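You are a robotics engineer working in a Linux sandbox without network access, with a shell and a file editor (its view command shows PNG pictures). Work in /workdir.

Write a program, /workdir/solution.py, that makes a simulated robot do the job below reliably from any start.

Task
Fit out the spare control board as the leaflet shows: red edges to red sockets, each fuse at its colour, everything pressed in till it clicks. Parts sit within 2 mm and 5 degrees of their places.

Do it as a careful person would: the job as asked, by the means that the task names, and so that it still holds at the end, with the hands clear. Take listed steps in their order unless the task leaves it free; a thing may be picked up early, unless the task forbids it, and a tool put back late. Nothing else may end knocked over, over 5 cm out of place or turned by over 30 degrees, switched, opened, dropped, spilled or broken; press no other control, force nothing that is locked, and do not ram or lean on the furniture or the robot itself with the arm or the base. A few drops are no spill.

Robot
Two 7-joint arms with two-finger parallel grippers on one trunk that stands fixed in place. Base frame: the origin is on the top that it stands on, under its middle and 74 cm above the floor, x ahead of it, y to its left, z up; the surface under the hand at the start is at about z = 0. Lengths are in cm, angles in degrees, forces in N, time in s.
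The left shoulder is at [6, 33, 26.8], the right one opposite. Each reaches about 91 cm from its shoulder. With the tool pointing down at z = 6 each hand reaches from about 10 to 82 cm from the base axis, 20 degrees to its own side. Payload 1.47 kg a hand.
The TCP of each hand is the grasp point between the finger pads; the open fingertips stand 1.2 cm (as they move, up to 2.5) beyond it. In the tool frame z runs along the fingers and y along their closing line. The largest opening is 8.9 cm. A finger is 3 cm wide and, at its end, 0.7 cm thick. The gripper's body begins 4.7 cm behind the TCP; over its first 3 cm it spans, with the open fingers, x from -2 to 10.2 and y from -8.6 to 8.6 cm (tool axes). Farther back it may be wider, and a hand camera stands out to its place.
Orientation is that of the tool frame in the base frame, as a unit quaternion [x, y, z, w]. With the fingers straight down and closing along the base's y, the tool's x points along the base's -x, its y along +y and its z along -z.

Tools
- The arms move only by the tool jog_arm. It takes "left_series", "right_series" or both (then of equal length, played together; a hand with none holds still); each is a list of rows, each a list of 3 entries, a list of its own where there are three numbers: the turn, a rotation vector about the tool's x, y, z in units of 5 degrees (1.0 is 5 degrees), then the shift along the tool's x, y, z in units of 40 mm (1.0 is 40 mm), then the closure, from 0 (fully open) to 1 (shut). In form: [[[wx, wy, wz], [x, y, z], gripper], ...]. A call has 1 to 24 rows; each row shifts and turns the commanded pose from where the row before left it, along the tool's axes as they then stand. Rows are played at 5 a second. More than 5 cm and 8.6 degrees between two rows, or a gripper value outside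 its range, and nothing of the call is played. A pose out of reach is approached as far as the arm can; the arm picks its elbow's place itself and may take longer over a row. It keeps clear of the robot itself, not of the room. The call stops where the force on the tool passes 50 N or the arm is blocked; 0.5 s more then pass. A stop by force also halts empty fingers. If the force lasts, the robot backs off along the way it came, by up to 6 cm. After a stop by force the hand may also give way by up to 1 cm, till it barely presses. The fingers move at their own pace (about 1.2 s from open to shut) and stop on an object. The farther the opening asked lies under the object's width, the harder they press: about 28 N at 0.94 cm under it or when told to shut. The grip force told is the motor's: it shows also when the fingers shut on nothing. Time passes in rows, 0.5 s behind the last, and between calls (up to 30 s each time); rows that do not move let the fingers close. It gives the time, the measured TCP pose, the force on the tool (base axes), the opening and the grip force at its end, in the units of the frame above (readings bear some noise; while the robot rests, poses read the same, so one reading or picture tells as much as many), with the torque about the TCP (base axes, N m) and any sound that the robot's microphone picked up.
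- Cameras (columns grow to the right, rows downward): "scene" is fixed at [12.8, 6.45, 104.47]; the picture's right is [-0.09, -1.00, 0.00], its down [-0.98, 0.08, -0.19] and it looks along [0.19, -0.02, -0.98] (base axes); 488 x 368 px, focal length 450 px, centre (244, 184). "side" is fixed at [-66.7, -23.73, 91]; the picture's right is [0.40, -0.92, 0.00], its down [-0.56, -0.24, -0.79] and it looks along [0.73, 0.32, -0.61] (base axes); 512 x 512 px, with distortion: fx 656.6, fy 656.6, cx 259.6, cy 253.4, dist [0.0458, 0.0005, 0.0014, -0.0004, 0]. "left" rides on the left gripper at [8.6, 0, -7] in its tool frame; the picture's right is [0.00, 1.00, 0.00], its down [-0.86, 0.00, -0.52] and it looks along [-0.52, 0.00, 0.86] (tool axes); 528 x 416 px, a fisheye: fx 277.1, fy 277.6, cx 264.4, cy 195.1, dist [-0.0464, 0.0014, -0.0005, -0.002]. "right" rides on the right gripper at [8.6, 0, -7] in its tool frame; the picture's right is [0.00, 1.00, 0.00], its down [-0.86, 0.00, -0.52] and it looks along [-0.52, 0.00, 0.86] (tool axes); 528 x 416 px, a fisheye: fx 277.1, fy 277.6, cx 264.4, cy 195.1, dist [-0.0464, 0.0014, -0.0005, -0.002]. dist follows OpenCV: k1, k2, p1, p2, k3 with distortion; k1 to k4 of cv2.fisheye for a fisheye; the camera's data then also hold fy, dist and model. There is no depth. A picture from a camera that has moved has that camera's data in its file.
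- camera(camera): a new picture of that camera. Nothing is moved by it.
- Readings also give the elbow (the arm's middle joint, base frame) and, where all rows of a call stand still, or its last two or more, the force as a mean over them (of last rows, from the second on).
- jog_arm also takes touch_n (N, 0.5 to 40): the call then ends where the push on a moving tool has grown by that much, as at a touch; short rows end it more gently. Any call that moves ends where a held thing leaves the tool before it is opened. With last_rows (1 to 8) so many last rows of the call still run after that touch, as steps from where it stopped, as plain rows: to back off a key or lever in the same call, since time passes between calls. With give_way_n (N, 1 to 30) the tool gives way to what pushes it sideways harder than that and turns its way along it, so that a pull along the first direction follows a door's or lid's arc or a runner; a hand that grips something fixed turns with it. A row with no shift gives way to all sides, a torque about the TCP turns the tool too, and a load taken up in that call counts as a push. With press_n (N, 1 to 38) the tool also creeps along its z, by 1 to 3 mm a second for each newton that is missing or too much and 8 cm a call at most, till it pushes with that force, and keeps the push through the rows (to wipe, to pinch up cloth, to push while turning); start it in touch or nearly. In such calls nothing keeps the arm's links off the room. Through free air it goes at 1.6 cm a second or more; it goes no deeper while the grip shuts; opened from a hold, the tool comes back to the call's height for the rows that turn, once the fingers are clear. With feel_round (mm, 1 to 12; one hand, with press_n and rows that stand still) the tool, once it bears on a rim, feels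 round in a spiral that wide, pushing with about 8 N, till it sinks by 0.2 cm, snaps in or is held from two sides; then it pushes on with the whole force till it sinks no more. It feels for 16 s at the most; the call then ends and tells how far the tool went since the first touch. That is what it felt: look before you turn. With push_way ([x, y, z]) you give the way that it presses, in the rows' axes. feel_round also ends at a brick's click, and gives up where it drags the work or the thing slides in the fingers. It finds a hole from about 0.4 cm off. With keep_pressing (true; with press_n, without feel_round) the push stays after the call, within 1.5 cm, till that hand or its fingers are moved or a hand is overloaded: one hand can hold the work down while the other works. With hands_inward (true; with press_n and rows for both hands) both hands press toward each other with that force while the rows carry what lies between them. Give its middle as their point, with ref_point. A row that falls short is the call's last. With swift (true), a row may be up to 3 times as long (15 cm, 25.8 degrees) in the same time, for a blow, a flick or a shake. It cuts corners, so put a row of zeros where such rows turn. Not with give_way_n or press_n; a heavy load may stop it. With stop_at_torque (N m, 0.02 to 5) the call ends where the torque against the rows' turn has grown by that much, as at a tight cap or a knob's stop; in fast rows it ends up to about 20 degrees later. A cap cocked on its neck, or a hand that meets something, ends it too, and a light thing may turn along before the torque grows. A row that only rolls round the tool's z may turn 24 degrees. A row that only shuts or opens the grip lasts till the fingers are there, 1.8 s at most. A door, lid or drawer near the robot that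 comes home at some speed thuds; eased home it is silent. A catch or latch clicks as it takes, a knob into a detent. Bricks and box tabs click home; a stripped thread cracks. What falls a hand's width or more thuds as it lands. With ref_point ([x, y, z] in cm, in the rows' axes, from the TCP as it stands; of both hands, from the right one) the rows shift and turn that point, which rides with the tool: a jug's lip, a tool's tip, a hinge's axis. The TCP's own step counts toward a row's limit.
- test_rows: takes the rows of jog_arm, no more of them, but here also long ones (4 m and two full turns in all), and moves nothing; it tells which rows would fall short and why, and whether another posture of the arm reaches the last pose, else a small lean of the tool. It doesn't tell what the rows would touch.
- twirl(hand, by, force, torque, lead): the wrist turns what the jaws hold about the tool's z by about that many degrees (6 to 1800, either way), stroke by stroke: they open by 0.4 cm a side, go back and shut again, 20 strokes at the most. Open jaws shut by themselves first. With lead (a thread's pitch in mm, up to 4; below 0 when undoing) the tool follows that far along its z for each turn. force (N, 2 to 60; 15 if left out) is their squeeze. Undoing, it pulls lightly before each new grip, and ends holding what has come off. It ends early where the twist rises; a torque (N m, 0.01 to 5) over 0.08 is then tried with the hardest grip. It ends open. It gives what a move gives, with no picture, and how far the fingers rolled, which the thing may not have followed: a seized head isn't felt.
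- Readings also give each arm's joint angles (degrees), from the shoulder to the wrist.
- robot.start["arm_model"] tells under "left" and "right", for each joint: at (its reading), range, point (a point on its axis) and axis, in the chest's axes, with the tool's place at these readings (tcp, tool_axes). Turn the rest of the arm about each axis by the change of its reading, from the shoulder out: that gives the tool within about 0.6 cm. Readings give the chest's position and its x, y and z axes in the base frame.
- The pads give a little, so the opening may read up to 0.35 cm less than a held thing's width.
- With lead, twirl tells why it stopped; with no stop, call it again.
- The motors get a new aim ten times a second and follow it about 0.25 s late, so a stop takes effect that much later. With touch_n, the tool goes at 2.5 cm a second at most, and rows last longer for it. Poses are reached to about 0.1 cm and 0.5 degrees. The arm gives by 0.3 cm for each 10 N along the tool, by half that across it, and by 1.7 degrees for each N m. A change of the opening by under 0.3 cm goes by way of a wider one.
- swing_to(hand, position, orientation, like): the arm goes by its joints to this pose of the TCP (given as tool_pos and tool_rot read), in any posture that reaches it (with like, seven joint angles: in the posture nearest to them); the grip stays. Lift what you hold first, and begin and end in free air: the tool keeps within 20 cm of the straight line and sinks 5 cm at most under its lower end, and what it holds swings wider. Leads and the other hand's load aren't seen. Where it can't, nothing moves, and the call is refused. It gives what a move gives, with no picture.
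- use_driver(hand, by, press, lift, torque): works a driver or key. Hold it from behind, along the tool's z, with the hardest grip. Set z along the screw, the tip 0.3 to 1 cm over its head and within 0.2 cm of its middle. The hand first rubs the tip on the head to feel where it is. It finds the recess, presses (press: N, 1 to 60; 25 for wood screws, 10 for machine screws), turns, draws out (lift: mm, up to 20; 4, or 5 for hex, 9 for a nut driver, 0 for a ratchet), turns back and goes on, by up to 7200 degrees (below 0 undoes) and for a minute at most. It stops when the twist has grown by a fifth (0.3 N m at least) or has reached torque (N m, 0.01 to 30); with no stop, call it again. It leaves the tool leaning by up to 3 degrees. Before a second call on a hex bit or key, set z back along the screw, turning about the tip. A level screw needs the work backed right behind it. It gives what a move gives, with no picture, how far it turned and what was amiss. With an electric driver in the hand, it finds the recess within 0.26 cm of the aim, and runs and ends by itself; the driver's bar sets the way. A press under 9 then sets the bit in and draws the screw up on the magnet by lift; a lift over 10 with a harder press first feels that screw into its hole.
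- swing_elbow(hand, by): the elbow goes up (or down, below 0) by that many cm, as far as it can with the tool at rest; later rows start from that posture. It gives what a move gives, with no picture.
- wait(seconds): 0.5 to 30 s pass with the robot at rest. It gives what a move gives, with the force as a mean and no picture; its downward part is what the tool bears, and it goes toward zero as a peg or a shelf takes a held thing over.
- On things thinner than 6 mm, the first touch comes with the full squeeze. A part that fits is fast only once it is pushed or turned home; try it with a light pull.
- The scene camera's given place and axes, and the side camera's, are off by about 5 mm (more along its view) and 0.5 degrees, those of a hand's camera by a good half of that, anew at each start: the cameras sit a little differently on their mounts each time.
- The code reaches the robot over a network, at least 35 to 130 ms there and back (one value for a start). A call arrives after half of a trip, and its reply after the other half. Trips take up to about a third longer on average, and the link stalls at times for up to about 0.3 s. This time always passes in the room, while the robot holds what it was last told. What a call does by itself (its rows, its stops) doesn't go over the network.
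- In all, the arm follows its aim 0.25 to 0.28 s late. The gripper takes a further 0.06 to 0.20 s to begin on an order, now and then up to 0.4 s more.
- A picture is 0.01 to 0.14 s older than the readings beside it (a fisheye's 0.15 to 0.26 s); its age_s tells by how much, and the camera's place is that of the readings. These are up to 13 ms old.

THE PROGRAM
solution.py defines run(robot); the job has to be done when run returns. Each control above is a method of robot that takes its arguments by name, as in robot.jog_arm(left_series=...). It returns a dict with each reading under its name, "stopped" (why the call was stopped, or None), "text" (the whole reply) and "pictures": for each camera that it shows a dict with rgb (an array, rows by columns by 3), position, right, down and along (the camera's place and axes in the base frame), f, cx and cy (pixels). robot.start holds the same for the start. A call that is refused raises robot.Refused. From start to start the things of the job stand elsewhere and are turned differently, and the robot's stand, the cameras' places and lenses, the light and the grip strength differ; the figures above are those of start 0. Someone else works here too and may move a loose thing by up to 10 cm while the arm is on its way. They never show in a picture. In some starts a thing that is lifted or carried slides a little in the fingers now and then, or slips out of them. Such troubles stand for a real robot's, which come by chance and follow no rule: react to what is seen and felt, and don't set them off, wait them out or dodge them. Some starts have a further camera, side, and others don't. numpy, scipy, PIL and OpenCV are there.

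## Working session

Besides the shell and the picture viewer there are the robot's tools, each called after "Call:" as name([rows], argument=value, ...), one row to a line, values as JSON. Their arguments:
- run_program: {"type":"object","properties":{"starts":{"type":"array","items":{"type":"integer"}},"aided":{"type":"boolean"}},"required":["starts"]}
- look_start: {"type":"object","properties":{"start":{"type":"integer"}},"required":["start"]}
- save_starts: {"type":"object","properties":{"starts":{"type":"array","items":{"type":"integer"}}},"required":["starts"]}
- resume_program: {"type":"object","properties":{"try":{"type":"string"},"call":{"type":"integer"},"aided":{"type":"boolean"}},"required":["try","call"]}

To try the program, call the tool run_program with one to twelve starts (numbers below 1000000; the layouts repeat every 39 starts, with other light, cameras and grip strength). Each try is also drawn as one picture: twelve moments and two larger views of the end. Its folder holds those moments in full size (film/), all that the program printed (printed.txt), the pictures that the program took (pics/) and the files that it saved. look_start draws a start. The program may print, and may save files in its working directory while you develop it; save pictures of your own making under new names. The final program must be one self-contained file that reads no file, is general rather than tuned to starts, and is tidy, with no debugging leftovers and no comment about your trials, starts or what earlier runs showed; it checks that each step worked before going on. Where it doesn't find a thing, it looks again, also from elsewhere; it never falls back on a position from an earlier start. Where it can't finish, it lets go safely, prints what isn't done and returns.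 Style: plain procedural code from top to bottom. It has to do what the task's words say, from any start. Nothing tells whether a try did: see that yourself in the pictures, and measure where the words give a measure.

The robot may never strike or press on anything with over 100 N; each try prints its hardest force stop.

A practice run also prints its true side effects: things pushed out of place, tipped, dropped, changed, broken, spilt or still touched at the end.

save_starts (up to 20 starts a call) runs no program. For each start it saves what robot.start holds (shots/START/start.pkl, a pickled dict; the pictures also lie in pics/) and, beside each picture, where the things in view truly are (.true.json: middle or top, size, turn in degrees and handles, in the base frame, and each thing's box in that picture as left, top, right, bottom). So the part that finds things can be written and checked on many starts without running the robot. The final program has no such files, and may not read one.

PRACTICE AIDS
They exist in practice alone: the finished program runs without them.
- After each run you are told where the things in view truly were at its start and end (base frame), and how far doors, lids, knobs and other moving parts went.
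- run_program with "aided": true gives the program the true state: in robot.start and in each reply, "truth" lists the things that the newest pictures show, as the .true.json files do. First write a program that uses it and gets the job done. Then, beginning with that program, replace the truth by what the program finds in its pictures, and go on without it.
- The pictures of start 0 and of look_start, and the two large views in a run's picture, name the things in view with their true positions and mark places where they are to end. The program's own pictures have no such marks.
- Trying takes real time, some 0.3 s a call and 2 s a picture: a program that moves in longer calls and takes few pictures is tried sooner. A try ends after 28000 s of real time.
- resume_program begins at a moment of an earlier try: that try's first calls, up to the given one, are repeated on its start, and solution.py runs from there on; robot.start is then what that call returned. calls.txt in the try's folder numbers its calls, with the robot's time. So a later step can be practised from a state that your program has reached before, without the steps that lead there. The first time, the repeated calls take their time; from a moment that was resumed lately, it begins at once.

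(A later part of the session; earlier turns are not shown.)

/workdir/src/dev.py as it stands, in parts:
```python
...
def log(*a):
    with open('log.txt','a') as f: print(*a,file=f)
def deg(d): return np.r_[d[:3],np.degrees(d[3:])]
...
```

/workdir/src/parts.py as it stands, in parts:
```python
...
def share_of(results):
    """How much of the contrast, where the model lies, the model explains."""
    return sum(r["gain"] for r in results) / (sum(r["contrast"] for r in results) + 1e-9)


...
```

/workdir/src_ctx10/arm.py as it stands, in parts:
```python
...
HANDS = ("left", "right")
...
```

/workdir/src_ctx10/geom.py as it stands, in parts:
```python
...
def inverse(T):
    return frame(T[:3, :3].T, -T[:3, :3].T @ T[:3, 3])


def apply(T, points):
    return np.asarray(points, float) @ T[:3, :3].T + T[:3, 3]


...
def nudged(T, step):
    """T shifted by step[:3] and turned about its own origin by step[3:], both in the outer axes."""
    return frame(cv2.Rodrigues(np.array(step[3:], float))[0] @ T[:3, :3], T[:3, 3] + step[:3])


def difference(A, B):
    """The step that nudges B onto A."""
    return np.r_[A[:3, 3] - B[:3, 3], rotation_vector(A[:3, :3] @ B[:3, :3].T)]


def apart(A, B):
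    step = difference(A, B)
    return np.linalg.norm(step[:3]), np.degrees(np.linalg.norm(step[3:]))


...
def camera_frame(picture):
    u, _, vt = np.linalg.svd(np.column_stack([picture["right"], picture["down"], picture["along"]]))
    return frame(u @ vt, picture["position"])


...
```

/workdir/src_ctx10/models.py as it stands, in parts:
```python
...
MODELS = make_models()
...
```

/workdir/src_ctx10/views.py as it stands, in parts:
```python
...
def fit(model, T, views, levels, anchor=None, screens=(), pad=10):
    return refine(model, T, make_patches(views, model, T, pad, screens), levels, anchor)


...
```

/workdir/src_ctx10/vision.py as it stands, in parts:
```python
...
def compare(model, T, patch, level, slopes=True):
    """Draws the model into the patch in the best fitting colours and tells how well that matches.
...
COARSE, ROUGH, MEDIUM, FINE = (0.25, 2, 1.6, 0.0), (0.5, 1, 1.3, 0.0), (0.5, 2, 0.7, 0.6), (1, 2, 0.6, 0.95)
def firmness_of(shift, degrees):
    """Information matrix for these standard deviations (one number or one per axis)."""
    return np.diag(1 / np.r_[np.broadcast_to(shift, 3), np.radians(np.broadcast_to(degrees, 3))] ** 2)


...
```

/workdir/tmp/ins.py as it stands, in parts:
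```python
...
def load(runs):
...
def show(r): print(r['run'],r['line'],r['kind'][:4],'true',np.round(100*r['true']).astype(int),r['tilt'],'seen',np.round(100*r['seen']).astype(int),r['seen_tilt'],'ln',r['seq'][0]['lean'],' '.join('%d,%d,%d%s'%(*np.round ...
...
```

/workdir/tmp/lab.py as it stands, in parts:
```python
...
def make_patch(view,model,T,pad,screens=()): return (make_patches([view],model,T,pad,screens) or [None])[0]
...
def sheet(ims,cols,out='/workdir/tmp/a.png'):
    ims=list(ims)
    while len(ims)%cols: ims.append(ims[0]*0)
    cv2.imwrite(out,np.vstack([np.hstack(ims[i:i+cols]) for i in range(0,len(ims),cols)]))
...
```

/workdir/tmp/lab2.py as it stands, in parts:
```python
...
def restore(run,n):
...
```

```bash
cd /workdir && cat tmp/c1.py; cat tmp/lab2.py; cat src/dev.py; ls; ls runs 2>/dev/null | tail -5
```

```text
exec(open('/workdir/tmp/lab2.py').read())
np.set_printoptions(precision=2)
run='031_start67'
restore(run,3); B0=state['board'].copy(); V={}
for n in range(3,15): V[n]=restore(run,n)
restore(run,15); Bend=state['board'].copy()
print('first board',B0[:3,3],heading(B0),'end',Bend[:3,3],heading(Bend))
state['mount']={h:np.eye(4) for h in HANDS}; state['board']=B0; state['sightings']={h:[] for h in HANDS}
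ims=[]
for n in (3,4,5,9,10,11):
    v=V[n]; b=state['board'].copy(); sight_board(v,[(ROUGH, 5), (MEDIUM, 4), (FINE, 5)]); T=v['camera']@state['sightings'][v['name']][-1][1]
    r=compare(MODELS['board'],T,make_patch(v,MODELS['board'],T,10),FINE,False)
    ims.append(show(MODELS['board'],T,make_patch(v,MODELS['board'],T,10),330))
    calibrate(); print(n,deg(difference(T,b)),'fine %.2f'%share_of([r]),{h:deg(difference(state['mount'][h],np.eye(4))) for h in HANDS})
sheet(ims,2)
exec(open('/workdir/tmp/lab.py').read())
def pics(run):
    return [f for f in sorted(glob.glob(f'/workdir/runs/{run}/pics/*.png'),key=lambda f:int(os.path.basename(f).split('_')[0])) if not os.path.basename(f).startswith('000')]
def restore(run,n):
    d=pickle.load(open(f'/workdir/runs/{run}/v{n:03d}.pkl','rb')); s=int(run.split('start')[1])
    if state.get('run')!=run:
        f=f'/workdir/runs/{run}/start.pkl'
        if os.path.exists(f):
            state.clear(); state.update(state_defaults,readings=pickle.load(open(f,'rb')),random=np.random.default_rng(0),sightings={h:[] for h in HANDS},fingertips={}); state['arms']={h:read_arm_model(h) for h in HANDS}
        else: begin(s)
        state.update(run=run,active='left',setbacks=0,tried=[],hints=[])
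    state.update({k:v for k,v in d['state'].items() if v is not None}); state['readings'].update(d['readings'])
    state['tool']={h:tool_pose(h) for h in HANDS}
    pic=dict(d['pic'],rgb=cv2.imread(pics(run)[n-1])[:,:,::-1].copy())
    if state.get('board') is not None: note_obstacles()
    return make_view(d['cam'],pic)
def closest(hand,q,other=None):
    arm=state['arms'][hand]; c=arm_balls(hand,q)[0]; r=arm['radii']; L=arm['links']; out={}
    def g(a,ra,b,rb): 
        d=np.linalg.norm(a[:,None]-b[None],axis=-1)-ra[:,None]-rb[None]; return round(d.min(),1)
    out['trunk']=g(c,r,TRUNK_BALLS[:,:3],TRUNK_BALLS[:,3]); o=state['arms'][other_hand(hand)]['column']; out['ocol']=g(c,r,o[:,:3],o[:,3])
    o=arm['column']; out['col']=g(c[L>=4],r[L>=4],o[:,:3],o[:,3])
    for n,(a,b) in dict(l1=(L==1,L>=4),l2=(L==2,L>=5),l34=((L==3)|(L==4),L==6)).items(): out[n]=g(c[a],r[a],c[b],r[b])
    out['wall']=[round((box_distance(c,[w])-r).min(),1) for w in state['walls']]
    return out,tool_frames(hand,q)[0][:3,3].round(1)
def restate(run,n):
    d=pickle.load(open(f'/workdir/runs/{run}/v{n:03d}.pkl','rb'))
    state.clear(); state.update(state_defaults,readings=pickle.load(open(f'/workdir/runs/{run}/start.pkl','rb')),random=np.random.default_rng(0),sightings={h:[] for h in HANDS},fingertips={}); state['arms']={h:read_arm_model(h) for h in HANDS}
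    state.update(run=run,active=d['cam'],setbacks=0,tried=[],hints=[])
    state.update({k:v for k,v in d['state'].items() if v is not None}); state['readings'].update(d['readings'])
    state['tool']={h:tool_pose(h) for h in HANDS}
    clear_map(); state['map']['weight']+=1; note_obstacles()
def put(hand,q): state['readings'][hand+'_joint angles']=list(q); state['tool'][hand]=tool_frames(hand,q)[0]
import pickle, copy
np.set_printoptions(precision=2, suppress=True, linewidth=250)
DEV={'n':0,'t0':time.time(),'truth':[],'cpu':0,'where':{}}
def log(*a):
    with open('log.txt','a') as f: print(*a,file=f)
def deg(d): return np.r_[d[:3],np.degrees(d[3:])]
def onb(p): return apply(inverse(state['board']),p) if state.get('board') is not None else np.array(p)
def vs(j): return 'sh %.2f fi %.2f hue %.2f lead %.2f g %d %s'%(j['share'],j['fine'],j['hue'],j['lead'],j['gain'],'GOOD' if j['good'] else 'bad')
def er(kind,T):
    c=apply(T,middle_of(MODELS[kind])); th=[t for t in DEV['truth'] if t['name'].split()[-1]==kind.split()[-1]]
    if th:
        t=min(th,key=lambda t:np.linalg.norm(c-t['centre']))
        if np.linalg.norm(c-t['centre'])<3: return "[err %d,%d,%d tilt %d/%d]"%(*np.round(100*(c-t['centre'])@state['board'][:3,:3]),np.degrees(np.arccos(min(1,T[2,2]))).round(),t['tilt'])
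    return ''
def ps(kind,T): return f"{kind} {onb(apply(T,middle_of(MODELS[kind])))} up {T[2,:3]} {er(kind,T)}"
def trace(name,a,r):
    if name in('ranked',): return
    if name in('swing_to','jog_arm'): DEV['cpu']=time.process_time()
    if name=='refused': log('REFUSED',a,r)
    elif name=='picture':
        DEV['n']+=1
        keep={k:copy.deepcopy(state.get(k)) for k in('board','mount','leaflet','holders','parts','held','camera_in_tool','parking','walls')}
        pickle.dump(dict(pic={k:v for k,v in a.items() if k!='rgb'},cam=r['name'],state=keep,readings={k:v for k,v in state['readings'].items() if k not in('pictures','text','arm_model','truth')}),open(f"v{DEV['n']:03d}.pkl",'wb'))
        log(f"  pic {DEV['n']} {r['name']}")
    elif name in('swing_to','jog_arm'):
        h=a.get('hand') or ('left' if 'left_series' in a else 'right')
        log('    ',name[:3],h[0],'t',r['clock'],onb(r[h+'_tool_pos']),'lean %.0f'%np.degrees(np.arccos(min(1,-tool_pose(h)[2,2]))),'gap',r[h+'_finger_gap'],'F',r[h+'_wrist_force'],('dq %.0f'%np.abs(np.array(r[h+'_joint angles'])-a['like']).max()) if 'like' in a else '',
            ('STOP '+r['stopped'].replace('the force on the tool changed by as much as was asked','touch').split(';')[0][:120]) if r['stopped'] else '',('HEARD '+str(r['heard'])) if r.get('heard') else '','real %.0f'%(time.time()-DEV['t0']))
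    elif name=='board': log('board score %.2f'%a,[round(f[1],2) for f in r])
    elif name=='holder': log('holder score %.2f'%a,[round(f[2],2) for f in r],onb(r[0][1][:3,3]),{h:deg(difference(state['mount'][h],np.eye(4))) for h in HANDS})
    elif name=='calibrated': log('calibrated tips',list(a),{h:deg(difference(r[h],np.eye(4))) for h in HANDS},state['board'][:3,3])
    elif name=='identify': log('  identify at',onb(a[1]),a[2].round(1),ps(a[0],r[0]),vs(r[1]))
    elif name=='refit': log('  refit',ps(a['kind'],r[0]),'moved',deg(difference(r[0],a['pose'])),vs(r[1]))
    elif name=='plan':
        ln=lambda T:round(np.degrees(np.arccos(-T[2,2])))*(1 if T[2,0]>0 else -1); m=r
        ds=lambda m:f"{m['hand']} cost {m['cost']:.2f} grip {int(m['centre'][2]>.95)},{m['axis']} bite {m['bite']:.2f} tip {apply(m['tool'],[0,0,finger_tip(m['width'])])}"
        if m is None: t='None'
        elif 'taker' in m: t=f"HAND {ds(m)} lean {ln(a['pose']@m['tool'])} | {ds(m['taker'])} lean {ln(m['taker']['goal']@m['taker']['tool'])} meet {onb(m['meeting'][:3,3]).round()} {ln(m['meeting']@m['tool'])} {ln(m['meeting']@m['taker']['tool'])}"
        else: t=f"{'FIT' if m['fitting'] else 'down'} {ds(m)} lean {ln(a['pose']@m['tool'])} -> {ln(m['goal']@m['tool'])} to {onb(m['goal'][:3,3])}"
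        log('PLAN',ps(a['kind'],a['pose']),t)
    elif name=='meeting': log('  meeting',ps(a['kind'],a['pose']),'moved',deg(r[0]),vs(r[1]))
    elif name in('at grasp','pushed'): log('  '+name,'tool off',np.kron(np.eye(2),state['board'][:3,:3].T)@deg(difference(state['tool'][a],r)))
    elif name=='over seat': log('  over seat: tool off',np.kron(np.eye(2),state['board'][:3,:3].T)@deg(difference(state['tool'][a],r[0])),'board seen',deg(difference(r[1],state['board'])))
    elif name=='held':
        h=next(h for h in HANDS if state['held'][h] is a); T=state['tool'][h]@r[0]
        log('  held change',deg(difference(r[0],a['in_hand'])),'slid %.2f'%r[1],vs(r[2]),'was',er(a['kind'],state['tool'][h]@a['in_hand']),'now',er(a['kind'],T))
    elif name=='seated': log('SEATED?',ps(a['kind'],a['pose']),vs(r))
    elif name=='off seat':
        if r[0]<1 and r[2]<90: log('  off seat %.2f %.2f %.1f'%r)
    elif name=='sits': log('  sits',a,'%.1f'%r)
    elif name=='travel':
        if r!='there': log('  TRAVEL',a[0],r,'zone' if a[2] else '',joints_of(a[0]).round(),travel_gaps(a[0],joints_of(a[0]),a[2])[0],a[1].round(),travel_gaps(a[0],a[1],a[2])[0])
    elif name=='shove': log('SHOVE',ps(a['kind'],a['pose']),r and (r['hand'],round(r['cost'],1),onb(apply(r['start'],[0,0,finger_tip(0)])),(r['end']-r['start'])[:3,3]@state['board'][:3,:3],lean_of(r['start'][None])))
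    elif name=='mishap':
        import traceback; log('MISHAP',traceback.format_exc())
    else: log(name,a,r)
_run=run
def run(robot):
    pickle.dump({k:v for k,v in robot.start.items() if k!='pictures'},open('start.pkl','wb'))
    def note(r):
        th=r.get('truth'); th=th['things'] if isinstance(th,dict) else th
        if th is not None:
            DEV['truth']=th
            for t in th:
                if t['name'][-4:] in('flet','lder') and state.get('board') is not None and abs(onb(t['centre'])[0])<55:
                    w=(t['centre'],t['yaw']); o=DEV['where'].setdefault(t['name'],w)
                    if o!=w: log('MOVED',t['name'],o,w); DEV['where'][t['name']]=w
        return r
    class Wrapped:
        start=robot.start; Refused=robot.Refused
        def camera(self,**k): return note(robot.camera(**k))
        def __getattr__(self,n): return getattr(robot,n)
        def swing_to(self,**k):
            h=k['hand']; rec=dict(hand=h,q0=joints_of(h),like=np.array(k['like']),other=joints_of(other_hand(h)),t0=state['readings']['clock'],gap=state['readings'][h+'_finger_gap'],held=state['held'][h] is not None,cpu=time.process_time()-DEV['cpu'])
            try:
                r=robot.swing_to(**k); rec.update(q1=np.array(r[h+'_joint angles']),t1=r['clock'],stopped=r['stopped'],text=r['text'][:200]); return r
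            finally:
                with open('swings.pkl','ab') as f: pickle.dump(rec,f)
    try: _run(Wrapped())
    except Exception:
        import traceback; log(traceback.format_exc()); raise
mk.py
pics
runs
shots
solution.py
src
src_ctx10
src_ctx3
src_ctx4
src_ctx5
src_ctx6
src_ctx7
src_ctx8
src_ctx9
start0
tmp
031_start5
031_start53
031_start58
031_start67
031_start75
```

```bash
cd /workdir && cat tmp/lab.py | head -60; ls runs | wc -l; for r in runs/02[5-9]_* runs/03*; do echo -n "$(basename $r) "; grep -m1 '^calibrated' $r/log.txt | sed 's/array//g; s/calibrated tips//; s/  */ /g' | cut -c1-170; done | tail -40
```

```text
import os; os.environ['OMP_NUM_THREADS']=os.environ['OPENBLAS_NUM_THREADS']='1'
import sys,glob,pickle,time,json,re
for f in 'head geom models arm motion vision views search parts grasp plan finding job'.split():
    if os.path.exists(f'/workdir/src/{f}.py'): exec(compile(open(f'/workdir/src/{f}.py').read().replace('    if not slopes:\n','    result.update(colours=colours.reshape(-1,3),cover=cover,behind=behind,mask=mask,residual=residual)\n    if not slopes:\n'),f,'exec'))
cv2.setNumThreads(1)
def make_patch(view,model,T,pad,screens=()): return (make_patches([view],model,T,pad,screens) or [None])[0]
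np.set_printoptions(precision=3,suppress=True,linewidth=200)
def trace(*a): pass
def deg(d): return np.r_[d[:3],np.degrees(d[3:])]
TRUTH=pickle.load(open('/workdir/tmp/truth.pkl','rb'))
state_defaults={'wall margin':2.0}
def begin(s):
    st=pickle.load(open(f'/workdir/shots/{s%39 if not os.path.exists(f"/workdir/shots/{s}") else s}/start.pkl','rb')); state.clear()
    state.update(state_defaults,readings=dict(st),random=np.random.default_rng(0),mount={h:np.eye(4) for h in HANDS},held={h:None for h in HANDS},sightings={h:[] for h in HANDS},fingertips={},parts=[],holders=[])
    state['arms']={h:read_arm_model(h) for h in HANDS}
    state['camera_in_tool']={h:inverse(tool_pose(h))@camera_frame(st['pictures'][h]) for h in HANDS}
    return st
def load(f,mount=False):
    d=pickle.load(open(f,'rb')); c=d['cam']
    state['readings'][c+'_finger_gap']=d['gap']
    if 'readings' in d: state['readings'].update(d['readings'])
    else:
        for h in HANDS: state['readings'][h+'_joint angles']=[0,0,0,0,0,0,0]
    if mount: state['mount']=d['mount']
    state['camera_in_tool']=d['cit']
    v=make_view(c,d['pic']); v['file']=f; v['d']=d; return v
def show(model,T,patch,size=None):
    r=compare(model,T,patch,FINE,False) if patch else None
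    if r is None: return (np.zeros((size,size*2,3),np.uint8))
    im=patch_layer(patch,1,2)[0]
    syn=blur((r['cover']@r['colours']+(1-r['cover'].sum(2))[...,None]*r['behind']).astype(np.float32),.62)*r['mask']
    o=np.hstack([im,syn])
    o=(np.clip(o,0,1)**.8*255).astype(np.uint8)[:,:,::-1]
    if size:
        k=size/max(im.shape[:2]); o=cv2.resize(o,None,fx=k,fy=k,interpolation=cv2.INTER_CUBIC)[:size,:2*size]
        o=cv2.copyMakeBorder(o,0,size-o.shape[0],0,2*size-o.shape[1],0)
    return o
def sheet(ims,cols,out='/workdir/tmp/a.png'):
    ims=list(ims)
    while len(ims)%cols: ims.append(ims[0]*0)
    cv2.imwrite(out,np.vstack([np.hstack(ims[i:i+cols]) for i in range(0,len(ims),cols)]))
def u8(a): return (np.clip(a if a.ndim==3 else np.dstack([a]*3),0,1)*255).astype(np.uint8)[:,:,::-1].copy()
def scatter(xs,ys,size=420,label=''):
    im=np.full((size,size,3),255,np.uint8); xs=np.array(xs,float); ys=np.array(ys,float)
    f=lambda v:(v-v.min())/(np.ptp(v)+1e-9)*(size-40)+20
    for x,y in zip(f(xs),f(ys)): cv2.circle(im,(int(x),int(size-y)),2,(200,0,0),-1)
    cv2.putText(im,'%s x %.1f..%.1f y %.1f..%.1f'%(label,xs.min(),xs.max(),ys.min(),ys.max()),(4,12),0,.42,(0,0,0)); return im
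111
027_start37  ['left', 'right'] {'left': ([ 0.16, 0.02, 0.21, -0.3 , -0.17, -0.01]), 'right': ([ 0.09, 0.32, 0.42, -0.45, -0.22, 0.49])} [32.5 16.12 0.02]
027_start4  ['left', 'right'] {'left': ([ 0.17, 0.12, -0.02, -0.5 , 0.16, 0.06]), 'right': ([ 0.17, -0.22, 1.16, -0.13, 0.24, -0.26])} [34.4 16.67 -0.02]
028_start1  ['left', 'right'] {'left': ([-0.11, -0.1 , 0.15, -0.31, 0.2 , -0.07]), 'right': ([ 0.13, 0.12, -0.66, -0.37, 0.27, 0.1 ])} [34.32 16.66 0.02]
028_start13  ['left', 'right'] {'left': ([-0.02, -0.15, 0.49, -0.16, 0.24, -0.02]), 'right': ([-0.33, -0.07, -0.02, -0.2 , -0.11, -0.02])} [34.38 16.67 -0.04]
028_start16  ['left', 'right'] {'left': ([ 0.23, 0.13, 0.13, -0.06, -0.09, 0.24]), 'right': ([-0.17, -0.18, -0.02, -0.2 , 0.02, 0.27])} [32.54 16.13 -0.02]
028_start17  ['left', 'right'] {'left': ([ 0.2 , 0.08, 0.18, -0.31, 0.15, 0.25]), 'right': ([-0.2 , -0.01, -0.08, 0.06, 0.05, -0.03])} [34.36 16.68 0.01]
028_start18  ['left', 'right'] {'left': ([-0.1 , 0.02, 0.8 , 0.11, 0.08, 0.12]), 'right': ([-0.19, -0.23, -0.01, -0.08, -0.36, 0.07])} [32.44 16.09 0.02]
028_start24  ['left', 'right'] {'left': ([ 0.27, -0.14, -0.23, -0.36, -0.14, -0.2 ]), 'right': ([-0.32, -0.19, 0.33, -0.13, 0.18, 0.06])} [32.59 16.04 -0.04]
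028_start25  ['left', 'right'] {'left': ([ 0.15, 0.02, -0.25, -0.12, 0.73, -0.49]), 'right': ([ 0.16, -0.16, 0.19, -0.22, -0.28, -0.19])} [27.29 9.56 -0.01]
028_start3  ['left', 'right'] {'left': ([-0. , -0.11, 0.12, -0.04, 0.32, -0.46]), 'right': ([ 0.12, 0.02, 0.22, -0.56, 0.1 , -0.25])} [32.55 16. -0.03]
028_start4  ['left', 'right'] {'left': ([ 0.19, 0.12, -0.01, -0.56, 0.11, 0.08]), 'right': ([ 0.16, -0.21, 1.16, -0.09, 0.18, -0.25])} [34.4 16.67 -0. ]
028_start6  ['right'] {'left': ([ 0.21, -0.39, -0.31, -0.17, 0.16, 0.23]), 'right': ([-0.08, -0.16, -0.1 , -0.09, 0.38, -0.1 ])} [34.4 16.66 -0.02]
028_start8  ['left', 'right'] {'left': ([ 0.01, 0.09, -0.73, -0.04, 0.25, 0.16]), 'right': ([ 0.2 , -0.04, 0.46, -0.29, 0.43, -0.1 ])} [32.49 16.06 0.01]
028_start9  ['left', 'right'] {'left': ([ 0. , 0.12, -0.22, -0.14, 0.05, -0.01]), 'right': ([ 0.04, -0.33, 0.25, -0.38, -0.05, 0.38])} [32.45 16.12 0.02]
029_start1  ['left', 'right'] {'left': ([-0.12, -0.11, 0.16, -0.32, 0.2 , -0.09]), 'right': ([ 0.13, 0.13, -0.66, -0.35, 0.26, 0.1 ])} [34.32 16.66 0.02]
029_start15  ['left', 'right'] {'left': ([-0.13, 0.1 , 0.31, -0.15, -0.12, -0.09]), 'right': ([ 0.1 , -0.04, -0.01, -0.04, 0.1 , 0.01])} [32.48 16.08 -0. ]
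029_start20  ['left', 'right'] {'left': ([-0.18, -0.14, -0.2 , 0.01, 0.15, 0.42]), 'right': ([ 0.17, -0.34, -0.17, -0.11, 0.04, 0.29])} [27.53 21.13 -0.01]
029_start22  ['left', 'right'] {'left': ([-0.01, -0.07, -0.48, -0.13, 0.13, 0.12]), 'right': ([-0.19, 0.16, -0.27, -0.13, 0.34, -0.17])} [34.35 16.66 -0.01]
029_start23  ['left', 'right'] {'left': ([-0.18, -0.01, 0.01, -0.27, 0.09, 0.33]), 'right': ([ 0.3 , -0.43, -0.48, -0.2 , -0.1 , 0.13])} [34.43 16.73 -0.03]
029_start25  ['left', 'right'] {'left': ([ 0.15, 0.03, -0.25, -0.13, 0.74, -0.51]), 'right': ([ 0.15, -0.16, 0.17, -0.22, -0.26, -0.25])} [27.29 9.57 0.01]
029_start27  ['left', 'right'] {'left': ([-0.07, 0.07, 0.1 , -0.65, -0.1 , -0.36]), 'right': ([-0.51, -0.19, 0.28, -0.36, -0.12, -0.18])} [34.37 16.63 -0.01]
029_start29  ['left', 'right'] {'left': ([-0.28, 0. , -0.05, -0.38, 0.4 , 0.05]), 'right': ([ 0.12, -0.37, -0.21, -0.44, -0.18, -0.15])} [32.53 16.06 0.01]
029_start31  ['left', 'right'] {'left': ([ 0.42, -0.17, 0.01, -0.49, -0.12, -0.18]), 'right': ([ 0.17, 0.18, -0.24, -0.19, 0.17, 0.14])} [32.51 16.08 -0.01]
029_start32  ['left', 'right'] {'left': ([ 0.02, -0.12, 0.21, -0.32, -0.04, 0.45]), 'right': ([-0.16, -0.24, -0.27, -0.42, 0.27, 0.21])} [27.35 9.62 -0.06]
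029_start6  ['left', 'right'] {'left': ([ 0.23, -0.39, -0.31, -0.2 , 0.13, 0.23]), 'right': ([-0.06, -0.16, -0.11, -0.07, 0.31, -0.04])} [34.4 16.68 -0.01]
029_start8  ['left', 'right'] {'left': ([ 0.01, 0.09, -0.7 , -0.05, 0.23, 0.19]), 'right': ([ 0.21, -0.04, 0.46, -0.3 , 0.38, -0.03])} [32.5 16.06 -0.01]
030_start33  ['left', 'right'] {'left': ([-0.04, -0.15, 0.19, -0.39, -0.09, 0.41]), 'right': ([-0.44, -0.1 , -0.03, -0.31, 0.17, 0.29])} [32.54 16.11 -0.01]
030_start38  ['left', 'right'] {'left': ([ 0.44, -0.07, -0.14, -0.2 , 0.12, 0.11]), 'right': ([ 0.04, -0.3 , 0.31, -0.05, 0.14, -0.09])} [32.47 16.08 -0.01]
031_start1  ['left', 'right'] {'left': ([-0.12, -0.08, 0.17, -0.24, 0.22, -0.07]), 'right': ([ 0.14, 0.13, -0.66, -0.36, 0.23, 0.14])} [34.32 16.66 0.02]
031_start12  ['left', 'right'] {'left': ([-0.01, 0.19, -0.16, -0.1 , 0.02, -0.02]), 'right': ([-0.03, -0.25, -0.02, -0.22, 0.2 , -0.12])} [17.53 21.08 -0.01]
031_start17  ['left', 'right'] {'left': ([ 0.19, 0.08, 0.19, -0.33, 0.2 , 0.18]), 'right': ([-0.21, -0. , -0.09, 0.09, 0.07, -0.11])} [34.35 16.68 0.02]
031_start22  ['left', 'right'] {'left': ([-0.01, -0.07, -0.49, -0.13, 0.15, 0.09]), 'right': ([-0.18, 0.16, -0.28, -0.12, 0.34, -0.2 ])} [34.36 16.66 -0.01]
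031_start23  ['left', 'right'] {'left': ([-0.16, -0. , 0.04, -0.23, 0.11, 0.41]), 'right': ([ 0.3 , -0.44, -0.49, -0.25, -0.09, 0.23])} [34.44 16.73 -0.02]
031_start25  ['left', 'right'] {'left': ([ 0.18, 0.03, -0.24, -0.12, 0.61, -0.35]), 'right': ([ 0.18, -0.16, 0.24, -0.17, -0.42, -0.05])} [27.29 9.57 -0.03]
031_start34  ['left', 'right'] {'left': ([ 0.07, -0.24, 0.47, -0.12, 0.46, -0.35]), 'right': ([ 0.01, -0.33, 0.34, -0.29, 0.18, -0.17])} [34.37 16.65 -0.04]
031_start5  ['left', 'right'] {'left': ([ 0.16, -0.07, -0.16, 0.13, 0.13, -0.12]), 'right': ([ 0.01, -0.05, 0.07, 0.07, 0.26, -0.07])} [34.32 16.7 0. ]
031_start53  ['left', 'right'] {'left': ([ 0.18, 0.07, 0.29, -0.03, 0.23, 0.26]), 'right': ([-0.04, -0.44, -0.23, -0.4 , -0.19, -0.06])} [34.39 16.73 -0.03]
031_start58  ['right'] {'left': ([ 0.01, -0.36, -0.43, -0.16, 0.04, 0.24]), 'right': ([ 0.02, -0.09, 0.02, -0.3 , -0.02, -0.05])} [32.52 16.11 -0.02]
031_start67  ['left', 'right'] {'left': ([-0.5 , -0.22, -0.96, -1.38, 1.93, 1.5 ]), 'right': ([ 0.14, 0.17, -0.28, -0.49, -0.28, 0.66])} [32.54 16.15 0.02]
031_start75  ['left', 'right'] {'left': ([-0.08, -0.04, 0.74, -0.28, 0.01, 0.33]), 'right': ([-0.16, -0.1 , 0.25, -0.4 , 0.13, 0.63])} [34.33 16.71 -0.01]
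```

```bash
cd /workdir && cat > tmp/c2.py <<'E'
exec(open('/workdir/tmp/lab2.py').read())
np.set_printoptions(precision=2)
out=[]
runs=sorted(os.path.basename(r) for r in glob.glob('/workdir/runs/0[23]*') if int(os.path.basename(r)[:3])>=27)
seen=set()
for run in runs[::-1]:
    s=int(run.split('start')[1])
    if s in seen: continue
    L=open(f'/workdir/runs/{run}/log.txt').read().split('\n')
    k=next((i for i,l in enumerate(L) if l.startswith('calibrated')),None)
    if k is None: continue
    seen.add(s)
    ns=[int(l.split()[1]) for l in L[:k] if l.startswith('  pic ')]
    kb=next(i for i,l in enumerate(L) if l.startswith('board score'))
    d=pickle.load(open(f'/workdir/runs/{run}/v{ns[-1]+1:03d}.pkl','rb'))['state']; Bend,Mend=d['board'],d['mount']
    close=[];B0=None
    for n in ns:
        d=pickle.load(open(f'/workdir/runs/{run}/v{n:03d}.pkl','rb'))
        if d['state'].get('parking') is None: continue
        if B0 is None: B0=d['state']['board']
        c=camera_frame(d['pic'])[:3,3]
        if np.linalg.norm(c-apply(B0,[0,0,1.5]))<24.5: close.append(n)
    row=[]
    for n in close:
        v=restore(run,n); v['camera']=v['nominal']@Mend[v['name']]
        T,res,H=fit(MODELS['board'],Bend,[v],[(MEDIUM,3),(FINE,6)],(Bend,firmness_of(0.3,1.5)))
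        p=make_patch(v,MODELS['board'],T,10)
        row.append('%d%s %.2f/%.2f'%(n,v['name'][0],share_of([compare(MODELS['board'],T,p,MEDIUM,False)]),share_of([compare(MODELS['board'],T,p,FINE,False)])))
    print(run,deg(difference(Bend,B0))[[0,1,5]],' '.join(row),flush=True)
    out.append((run,close,B0,Bend,Mend,ns))
pickle.dump(out,open('/workdir/tmp/cal.pkl','wb'))
E
grep -n "def share_of" -A4 src/*.py; time python tmp/c2.py
```

```text
src/parts.py:150:def share_of(results):
src/parts.py-151-    """How much of the contrast, where the model lies, the model explains."""
src/parts.py-152-    return sum(r["gain"] for r in results) / (sum(r["contrast"] for r in results) + 1e-9)
src/parts.py-153-
src/parts.py-154-
031_start75 [ 0.4   0.19 -0.21] 3l 0.23/0.14 4l 0.08/0.13 5l 0.66/0.27 9r -0.18/0.11 10r 0.57/0.38 11r 0.27/0.02
031_start67 [ 0.46  0.32 -1.09] 3l -0.87/-0.47 4l 0.32/-0.08 5l 0.31/-0.05 9r 0.02/0.06 10r 0.66/0.31 11r 0.49/0.19
031_start58 [-0.49  0.08 -0.11] 3l -0.25/-0.02 4l -0.27/0.13 5l 0.71/0.35 9r -0.00/-0.00 10r 0.46/0.19 11r 0.70/0.36
031_start53 [ 0.14  0.39 -0.01] 5l 0.12/0.03 6l -0.01/0.17 7l 0.51/0.35 11r -0.12/0.01 12r 0.22/0.01 13r 0.65/0.29
031_start5 [-0.19  0.13  0.13] 3l 0.06/0.14 4l 0.02/0.18 5l 0.55/0.31 9r -0.11/0.07 10r 0.63/0.37 11r 0.26/-0.00
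031_start34 [0.03 0.2  0.37] 3l 0.05/0.09 4l 0.12/0.04 5l 0.50/0.31 9r -0.26/0.01 10r 0.61/0.31 11r 0.28/-0.04
031_start25 [ 0.01 -0.04 -0.08] 3l 0.05/0.07 4l 0.04/-0.04 5l 0.57/0.23 9r 0.04/0.01 10r 0.66/0.30 11r 0.49/0.11
031_start23 [-0.3   0.08 -0.53] 3l -0.10/0.12 4l 0.05/0.10 5l 0.75/0.40 9r -0.10/0.07 10r 0.70/0.37 11r 0.26/0.02
031_start22 [-0.14  0.03  0.06] 3l 0.10/0.15 4l 0.02/0.20 5l 0.60/0.32 9r -0.10/-0.07 10r 0.63/0.33 11r 0.34/-0.06
031_start17 [ 0.35 -0.36  0.33] 3l -0.15/0.08 4l 0.02/0.05 5l 0.31/0.31 9r -0.19/0.08 10r 0.60/0.38 11r 0.14/-0.01
031_start12 [-0.04 -0.05 -0.2 ] 3l -0.12/0.05 4l 0.67/0.31 5l 0.70/0.33 9r -0.09/0.01 10r -0.26/-0.22
031_start1 [0.2  0.32 0.24] 3l -0.03/0.18 4l 0.44/0.23 5l -0.05/0.07 9r -0.15/0.11 10r 0.57/0.31 11r 0.07/-0.03
030_start38 [-0.17  0.17 -0.16] 3l 0.07/0.14 4l 0.53/0.37 5l 0.76/0.39 9r -0.01/0.02 10r 0.64/0.35 11r 0.52/0.18
030_start33 [ 0.1   0.01 -0.39] 3l 0.15/0.17 4l 0.61/0.38 5l 0.22/0.19 9r 0.08/0.03 10r 0.54/0.25 11r 0.68/0.36
029_start8 [-0.22 -0.09  0.2 ] 3l 0.09/0.11 4l 0.64/0.37 5l 0.16/0.18 9r -0.07/0.05 10r -0.19/-0.05 11r 0.50/0.30
029_start6 [-0.49  0.09  0.06] 3l -0.25/-0.04 4l -0.20/0.01 5l 0.67/0.29 9r -0.24/-0.05 10r 0.11/0.03 11r 0.45/0.13
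029_start32 [-0.01  0.15 -0.19] 3l -0.09/0.08 4l 0.19/0.09 5l 0.75/0.42 9r 0.09/0.08 10r 0.70/0.33 11r -0.06/-0.11
029_start31 [0.14 0.41 0.19] 3l -0.24/-0.09 4l -0.28/-0.00 5l 0.73/0.35 9r -0.24/0.06 10r 0.80/0.44 11r -0.18/-0.00
029_start29 [ 0.09 -0.    0.18] 3l 0.07/0.05 4l 0.06/0.10 5l 0.63/0.32 9r -0.15/0.04 10r 0.77/0.39 11r -0.18/-0.02
029_start27 [ 0.08 -0.72 -0.1 ] 3l -0.35/0.03 4l -0.21/0.05 5l 0.66/0.27 9r -0.29/-0.03 10r 0.59/0.33 11r 0.16/-0.07
029_start20 [-0.34  0.31 -0.4 ] 3l -0.16/-0.01 4l 0.60/0.31 5l 0.74/0.36 9r -0.10/0.21 10r 0.61/0.33 11r 0.74/0.40
029_start15 [ 0.13 -0.17 -0.26] 3l 0.10/0.15 4l 0.56/0.37 5l 0.15/0.18 9r -0.01/0.10 10r 0.72/0.36 11r 0.59/0.32
028_start9 [ 0.04 -0.06 -0.47] 3l -0.14/0.04 4l 0.07/0.09 5l 0.57/0.26 9r -0.20/-0.02 10r 0.73/0.39 11r -0.22/-0.12
028_start4 [ 0.01 -0.15 -0.2 ] 3l -0.16/0.08 4l 0.65/0.38 5l -0.06/0.06 9r -0.07/0.13 10r 0.63/0.41 11r 0.35/0.05
028_start3 [0.57 0.2  0.29] 3l 0.15/0.17 4l 0.58/0.38 5l 0.29/0.08 9r 0.06/0.11 10r 0.59/0.29 11r 0.18/-0.01
028_start24 [-0.    0.01 -0.07] 3l -0.25/-0.17 4l -0.19/-0.05 5l 0.54/0.29 9r -0.11/-0.02 10r 0.70/0.31 11r -0.32/-0.15
028_start18 [-0.13 -0.5  -0.29] 3l 0.03/0.12 4l 0.13/0.19 5l 0.42/0.31 9r -0.04/0.17 10r 0.24/0.12 11r 0.60/0.30
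028_start16 [-0.07 -0.06 -0.72] 3l 0.05/0.16 4l 0.42/0.34 5l -0.08/0.16 9r -0.26/-0.06 10r 0.70/0.35 11r -0.23/-0.15
028_start13 [ 0.03 -0.18 -0.02] 3l -0.04/0.09 4l 0.09/0.03 5l 0.52/0.26 9r -0.24/0.08 10r 0.63/0.41 11r 0.28/0.04
027_start37 [ 0.48  0.03 -0.19] 3l -0.18/-0.01 4l -0.03/0.10 5l 0.72/0.36 9r -0.20/0.02 10r -0.23/-0.08 11r 0.43/0.29
027_start35 [-0.31  0.06  0.41] 3l 0.16/0.23 4l 0.14/0.19 5l 0.70/0.37 9r -0.04/0.17 10r 0.66/0.41 11r 0.37/0.12
027_start30 [-0.13 -0.18 -0.02] 3l -0.21/-0.03 4l -0.27/0.14 5l 0.75/0.38 9r -0.05/0.19 10r 0.27/0.13 11r 0.60/0.31
027_start26 [-0.09 -0.35 -0.2 ] 3l 0.08/0.21 4l 0.07/0.15 5l 0.55/0.35 9r -0.16/0.13 10r 0.21/0.20 11r 0.47/0.26
027_start21 [0.08 0.28 0.05] 3l 0.03/0.10 4l 0.04/0.16 5l 0.50/0.23 9r -0.06/0.14 10r 0.16/0.08 11r 0.41/0.22
027_start10 [ 0.29 -0.18  0.02] 5l -0.09/0.15 6l 0.08/0.14 7l 0.55/0.32 11r -0.14/0.00 12r 0.77/0.45 13r -0.26/-0.10
027_start0 [ 0.08 -0.18 -0.1 ] 3l -0.16/0.12 4l 0.09/0.10 5l 0.74/0.41 9r -0.11/0.10 10r 0.66/0.41 11r 0.28/0.02
real	2m49.503s
user	2m45.070s
sys	0m1.680s
```

```bash
cd /workdir && cat > tmp/c3.py <<'E'
exec(open('/workdir/tmp/lab2.py').read())
C={c[0]:c for c in pickle.load(open('/workdir/tmp/cal.pkl','rb'))}
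ims=[]
for run,ns in (('029_start31',(3,4,5,9,10,11)),('031_start67',(3,4))):
    _,close,B0,Bend,Mend,_=C[run]
    if run=='031_start67': Mend={h:np.eye(4) for h in HANDS}
    for n in ns:
        v=restore(run,n); v['camera']=v['nominal']@Mend[v['name']]
        T,res,H=fit(MODELS['board'],Bend,[v],[(MEDIUM,3),(FINE,6)],(Bend,firmness_of(0.3,1.5)))
        ims.append(show(MODELS['board'],T,make_patch(v,MODELS['board'],T,10),330))
        print(n,apply(inverse(Bend),v['camera'][:3,3]).round(1),deg(difference(T,Bend)).round(2))
sheet(ims,2)
E
python tmp/c3.py
```

```text
3 [ 1.3 -4.1 15.9] [-0.01 -0.    0.    0.    0.27  0.04]
4 [ 1.2  4.3 15.9] [-0.01 -0.   -0.   -0.02 -0.06  0.02]
5 [ 7.9  0.1 14.3] [-0.    0.   -0.02  0.08  0.02 -0.05]
9 [-1.8  3.5 16.5] [ 0.01 -0.01 -0.04 -0.08 -0.09  0.02]
10 [ 6.6  4.3 15. ] [ 0.    0.04 -0.02  0.18  0.03 -0.05]
11 [ 1.1 -3.7 16.5] [-0.01 -0.   -0.03  0.06  0.15  0.01]
3 [-3.5  0.2 16. ] [0.26 0.47 0.42 0.89 0.13 0.44]
4 [ 0.1  8.  14.5] [ 0.29 -0.2  -0.05  1.31 -1.85 -0.74]
```

View /workdir/tmp/a.png

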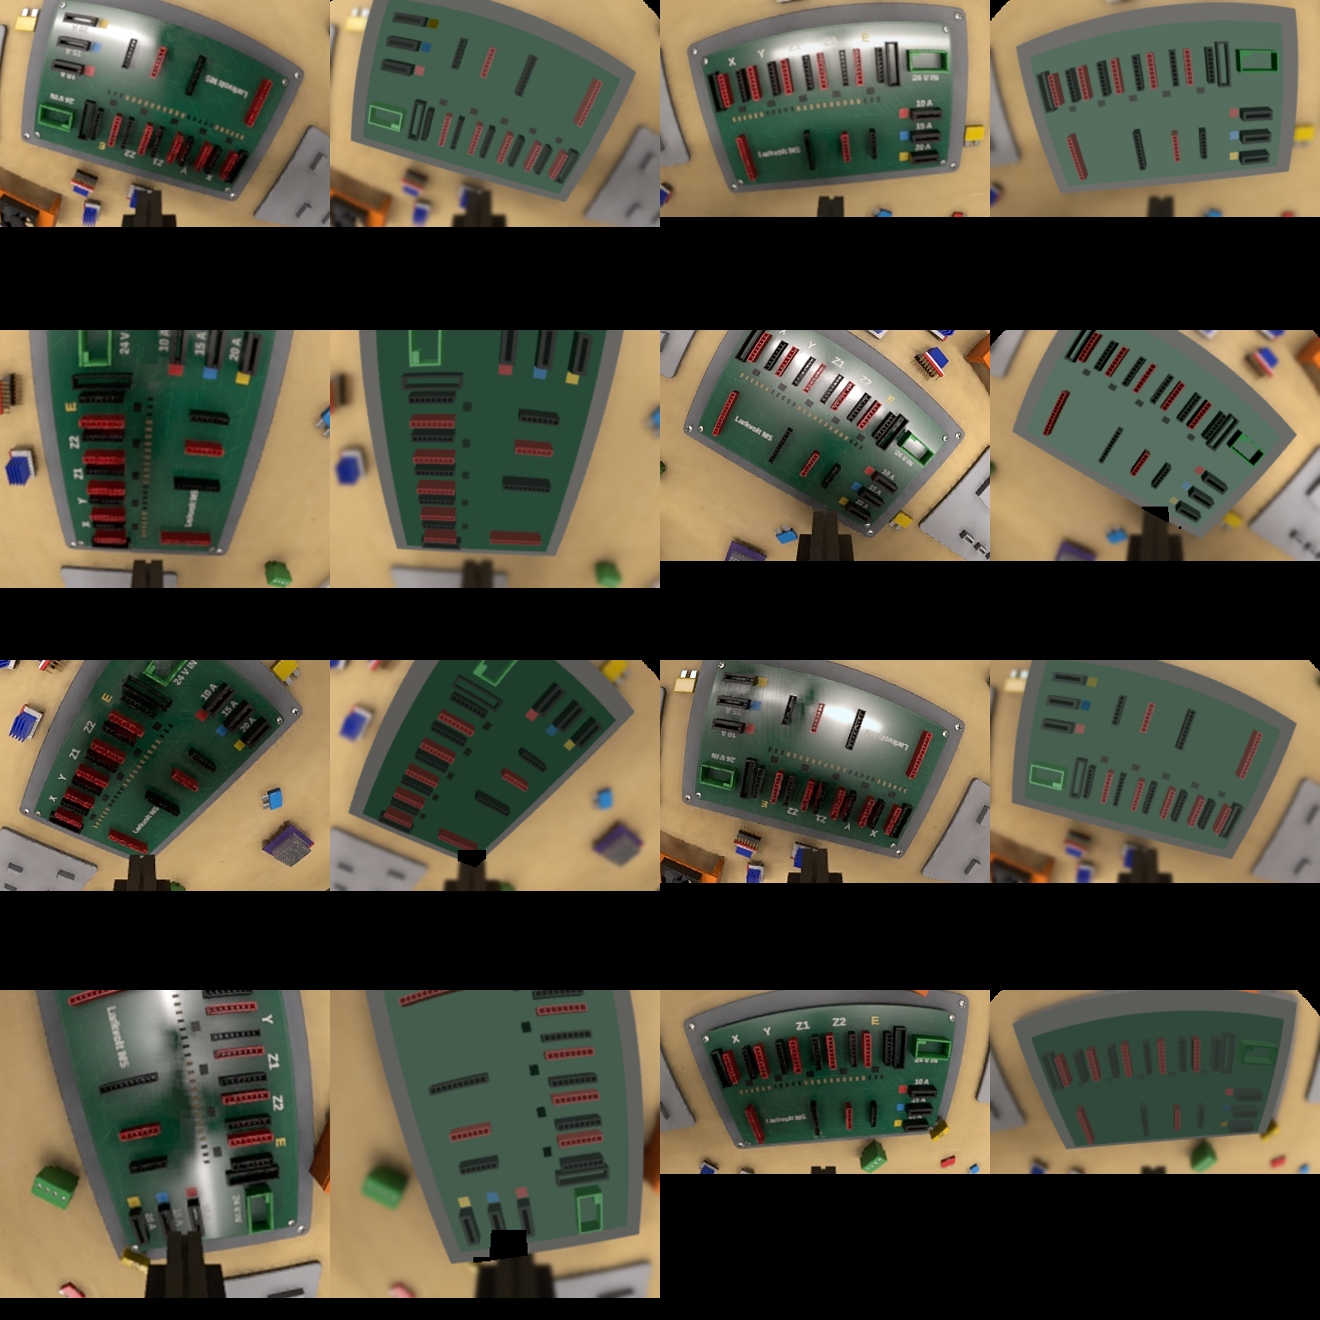

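```bash
cd /workdir && sed -n 1,60p src/models.py && cat > tmp/c4.py <<'E'
exec(open('/workdir/tmp/lab2.py').read())
np.set_printoptions(precision=2)
C=pickle.load(open('/workdir/tmp/cal.pkl','rb'))
part=int(sys.argv[1]); rng=np.random.default_rng(part)
M=MODELS['board']
def chroma(c): return c-c.min(-1,keepdims=True)
MC=dict(M,colours=chroma(M['colours']))
def old(v,B): return fit(M,B,[v],[(ROUGH,5),(MEDIUM,4),(FINE,5)],(B,firmness_of(0.3,1.5)))[0]
def new(v,B):
    T=fit(MC,B,[dict(v,rgb=chroma(v['rgb']))],[(COARSE,5),(ROUGH,4),(MEDIUM,3)],(B,10*firmness_of([1,1,0.5],[0.4,0.4,2])),pad=30)[0]
    return T,fit(M,T,[v],[(MEDIUM,3),(FINE,6)],(B,firmness_of(0.3,1.5)))[0]
res=[]
for run,close,B0,Bend,Mend,ns in C[part::2][:8]:
    if run=='031_start67': continue
    for n in close:
        v=restore(run,n); v['camera']=v['nominal']@Mend[v['name']]
        ref=fit(M,Bend,[v],[(MEDIUM,3),(FINE,6)],(Bend,firmness_of(0.3,1.5)))[0]
        a=rng.uniform(0,6.28); B=nudged(ref,np.r_[1.0*np.cos(a),1.0*np.sin(a),rng.normal(0,.5),np.radians(rng.normal(0,[.4,.4,1.2]))])
        t=time.process_time(); o=old(v,B); t1=time.process_time(); c,f=new(v,B); t2=time.process_time()
        res.append([*apart(o,ref),*apart(c,ref),*apart(f,ref),t1-t,t2-t1])
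        if max(res[-1][2],res[-1][4])>0.15: print(run,n,np.array(res[-1]),flush=True)
res=np.array(res); print(len(res),'median',np.median(res,0),'bad',(res[:,[0,2,4]]>0.15).sum(0))
E
(python tmp/c4.py 0 > tmp/o0.txt 2>&1 &  python tmp/c4.py 1 > tmp/o1.txt 2>&1; wait); tail -n 12 tmp/o0.txt tmp/o1.txt
```

```text
# ---------------------------------------------------------------- the things, as boxes (cm)
# Each part has its origin under its middle at the tips of its pins, with its red edge toward -x.
# The board's x runs to the right as seen from its front, its y toward the leaflet.

COLOURS = {
    "blue": (0.14, 0.2, 0.7), "gold": (0.7, 0.47, 0.06), "sky": (0.13, 0.42, 0.72), "yellow": (0.8, 0.65, 0.1),
    "red": (0.68, 0.14, 0.14), "green": (0.2, 0.58, 0.25), "plug": (0.12, 0.4, 0.15), "purple": (0.25, 0.17, 0.45),
    "orange": (0.7, 0.28, 0.07), "white": (0.7, 0.7, 0.68), "black": (0.1, 0.1, 0.1), "steel": (0.65, 0.65, 0.65),
    "pin": (0.55, 0.4, 0.15), "solder": (0.7, 0.6, 0.35), "red hole": (0.25, 0.03, 0.03),
    "black hole": (0.03, 0.03, 0.03), "chip": (0.16, 0.16, 0.16), "pcb": (0.1, 0.32, 0.2),
    "rust": (0.4, 0.16, 0.05), "shade": (0.2, 0.2, 0.2), "plate": (0.38, 0.39, 0.41),
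    "grey": (0.56, 0.56, 0.57), "paper": (0.72, 0.7, 0.66)}
SIGNS = np.array([[x, y, z] for x in (0, 1) for y in (0, 1) for z in (0, 1)])
PITCH, PLATE_TOP, PCB_TOP, SOCKET_TOP = 0.254, 0.6, 1.56, 2.39
DRIVER_XS = (-5.7, -3.6, -1.5, 0.6, 2.7)
FUSE_YS = (-0.8, -2.4, -4.0)
DRIVERS = {"axis driver": "blue", "extruder driver": "gold"}
FUSES = {"red": "red fuse", "sky": "blue fuse", "yellow": "yellow fuse"}
# The board's pin sockets: (colour, x, y, pins).
SOCKETS = ([(colour, x + side, 2.5, 8) for x in DRIVER_XS for colour, side in (("red", -0.635), ("black", 0.635))]
           + [("red", -6.2, -2.6, 13), ("black", -1.6, -2.6, 10), ("red", 0.81, -2.6, 7), ("black", 2.59, -2.6, 7)])


def block(material, x, y, width, depth, z0, z1):
    return (material, x - width / 2, x + width / 2, y - depth / 2, y + depth / 2, z0, z1)


def solid(*sizes):
    return block("", *sizes)


def spaced(count, pitch):
    return (np.arange(count) - (count - 1) / 2) * pitch


def ring(material, x, y, width, depth, wall, z0, z1):
    return ([block(material, x + side * (width - wall) / 2, y, wall, depth, z0, z1) for side in (-1, 1)]
            + [block(material, x, y + side * (depth - wall) / 2, width, wall, z0, z1) for side in (-1, 1)])


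def module_boxes(colour, width, depth, edge, row_x, pins):
    """A small circuit board with a red edge, standing on a red and a black row of pins."""
    boxes = [block(colour, 0, 0, width, depth, 0.85, 1.0), block("red", (edge - width) / 2, 0, edge, depth, 1.0, 1.005)]
    for material, x, count in zip(("red", "black"), (-row_x, row_x), pins):
        boxes.append(block(material, x, 0, 0.24, count * PITCH - 0.01, 0.6, 0.85))
        for y in spaced(count, PITCH):
            boxes += [block("pin", x, y, 0.045, 0.045, 0, 0.6), block("solder", x, y, 0.08, 0.08, 1.0, 1.03)]
    return boxes


def heatsink_boxes(colour, floor, width, depth, top, fins):
    return ([block(floor, 0, 0, width, depth, 1.0, 1.29)]
            + [block(colour, x, 0, 0.094, depth, 1.29, top) for x in spaced(fins, (width - 0.094) / (fins - 1))])


def board_boxes():
    boxes = [block("plate", 0.11, 0, 19.92, 13.14, 0, 0.58), block("pcb", 0.11, 0, 16.42, 10.45, 1.4, PCB_TOP),
             block("shade", 0.11, 0, 16, 10, 0.58, 1.4)]
    for colour, x, y, pins in SOCKETS:
        length = pins * PITCH + 0.135
==> tmp/o0.txt <==
47 median [0.48 2.27 0.02 0.26 0.   0.   1.06 0.82] bad [31  0  0]

==> tmp/o1.txt <==
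42 median [0.51 2.2  0.02 0.26 0.   0.   1.17 0.81] bad [29  0  0]
```

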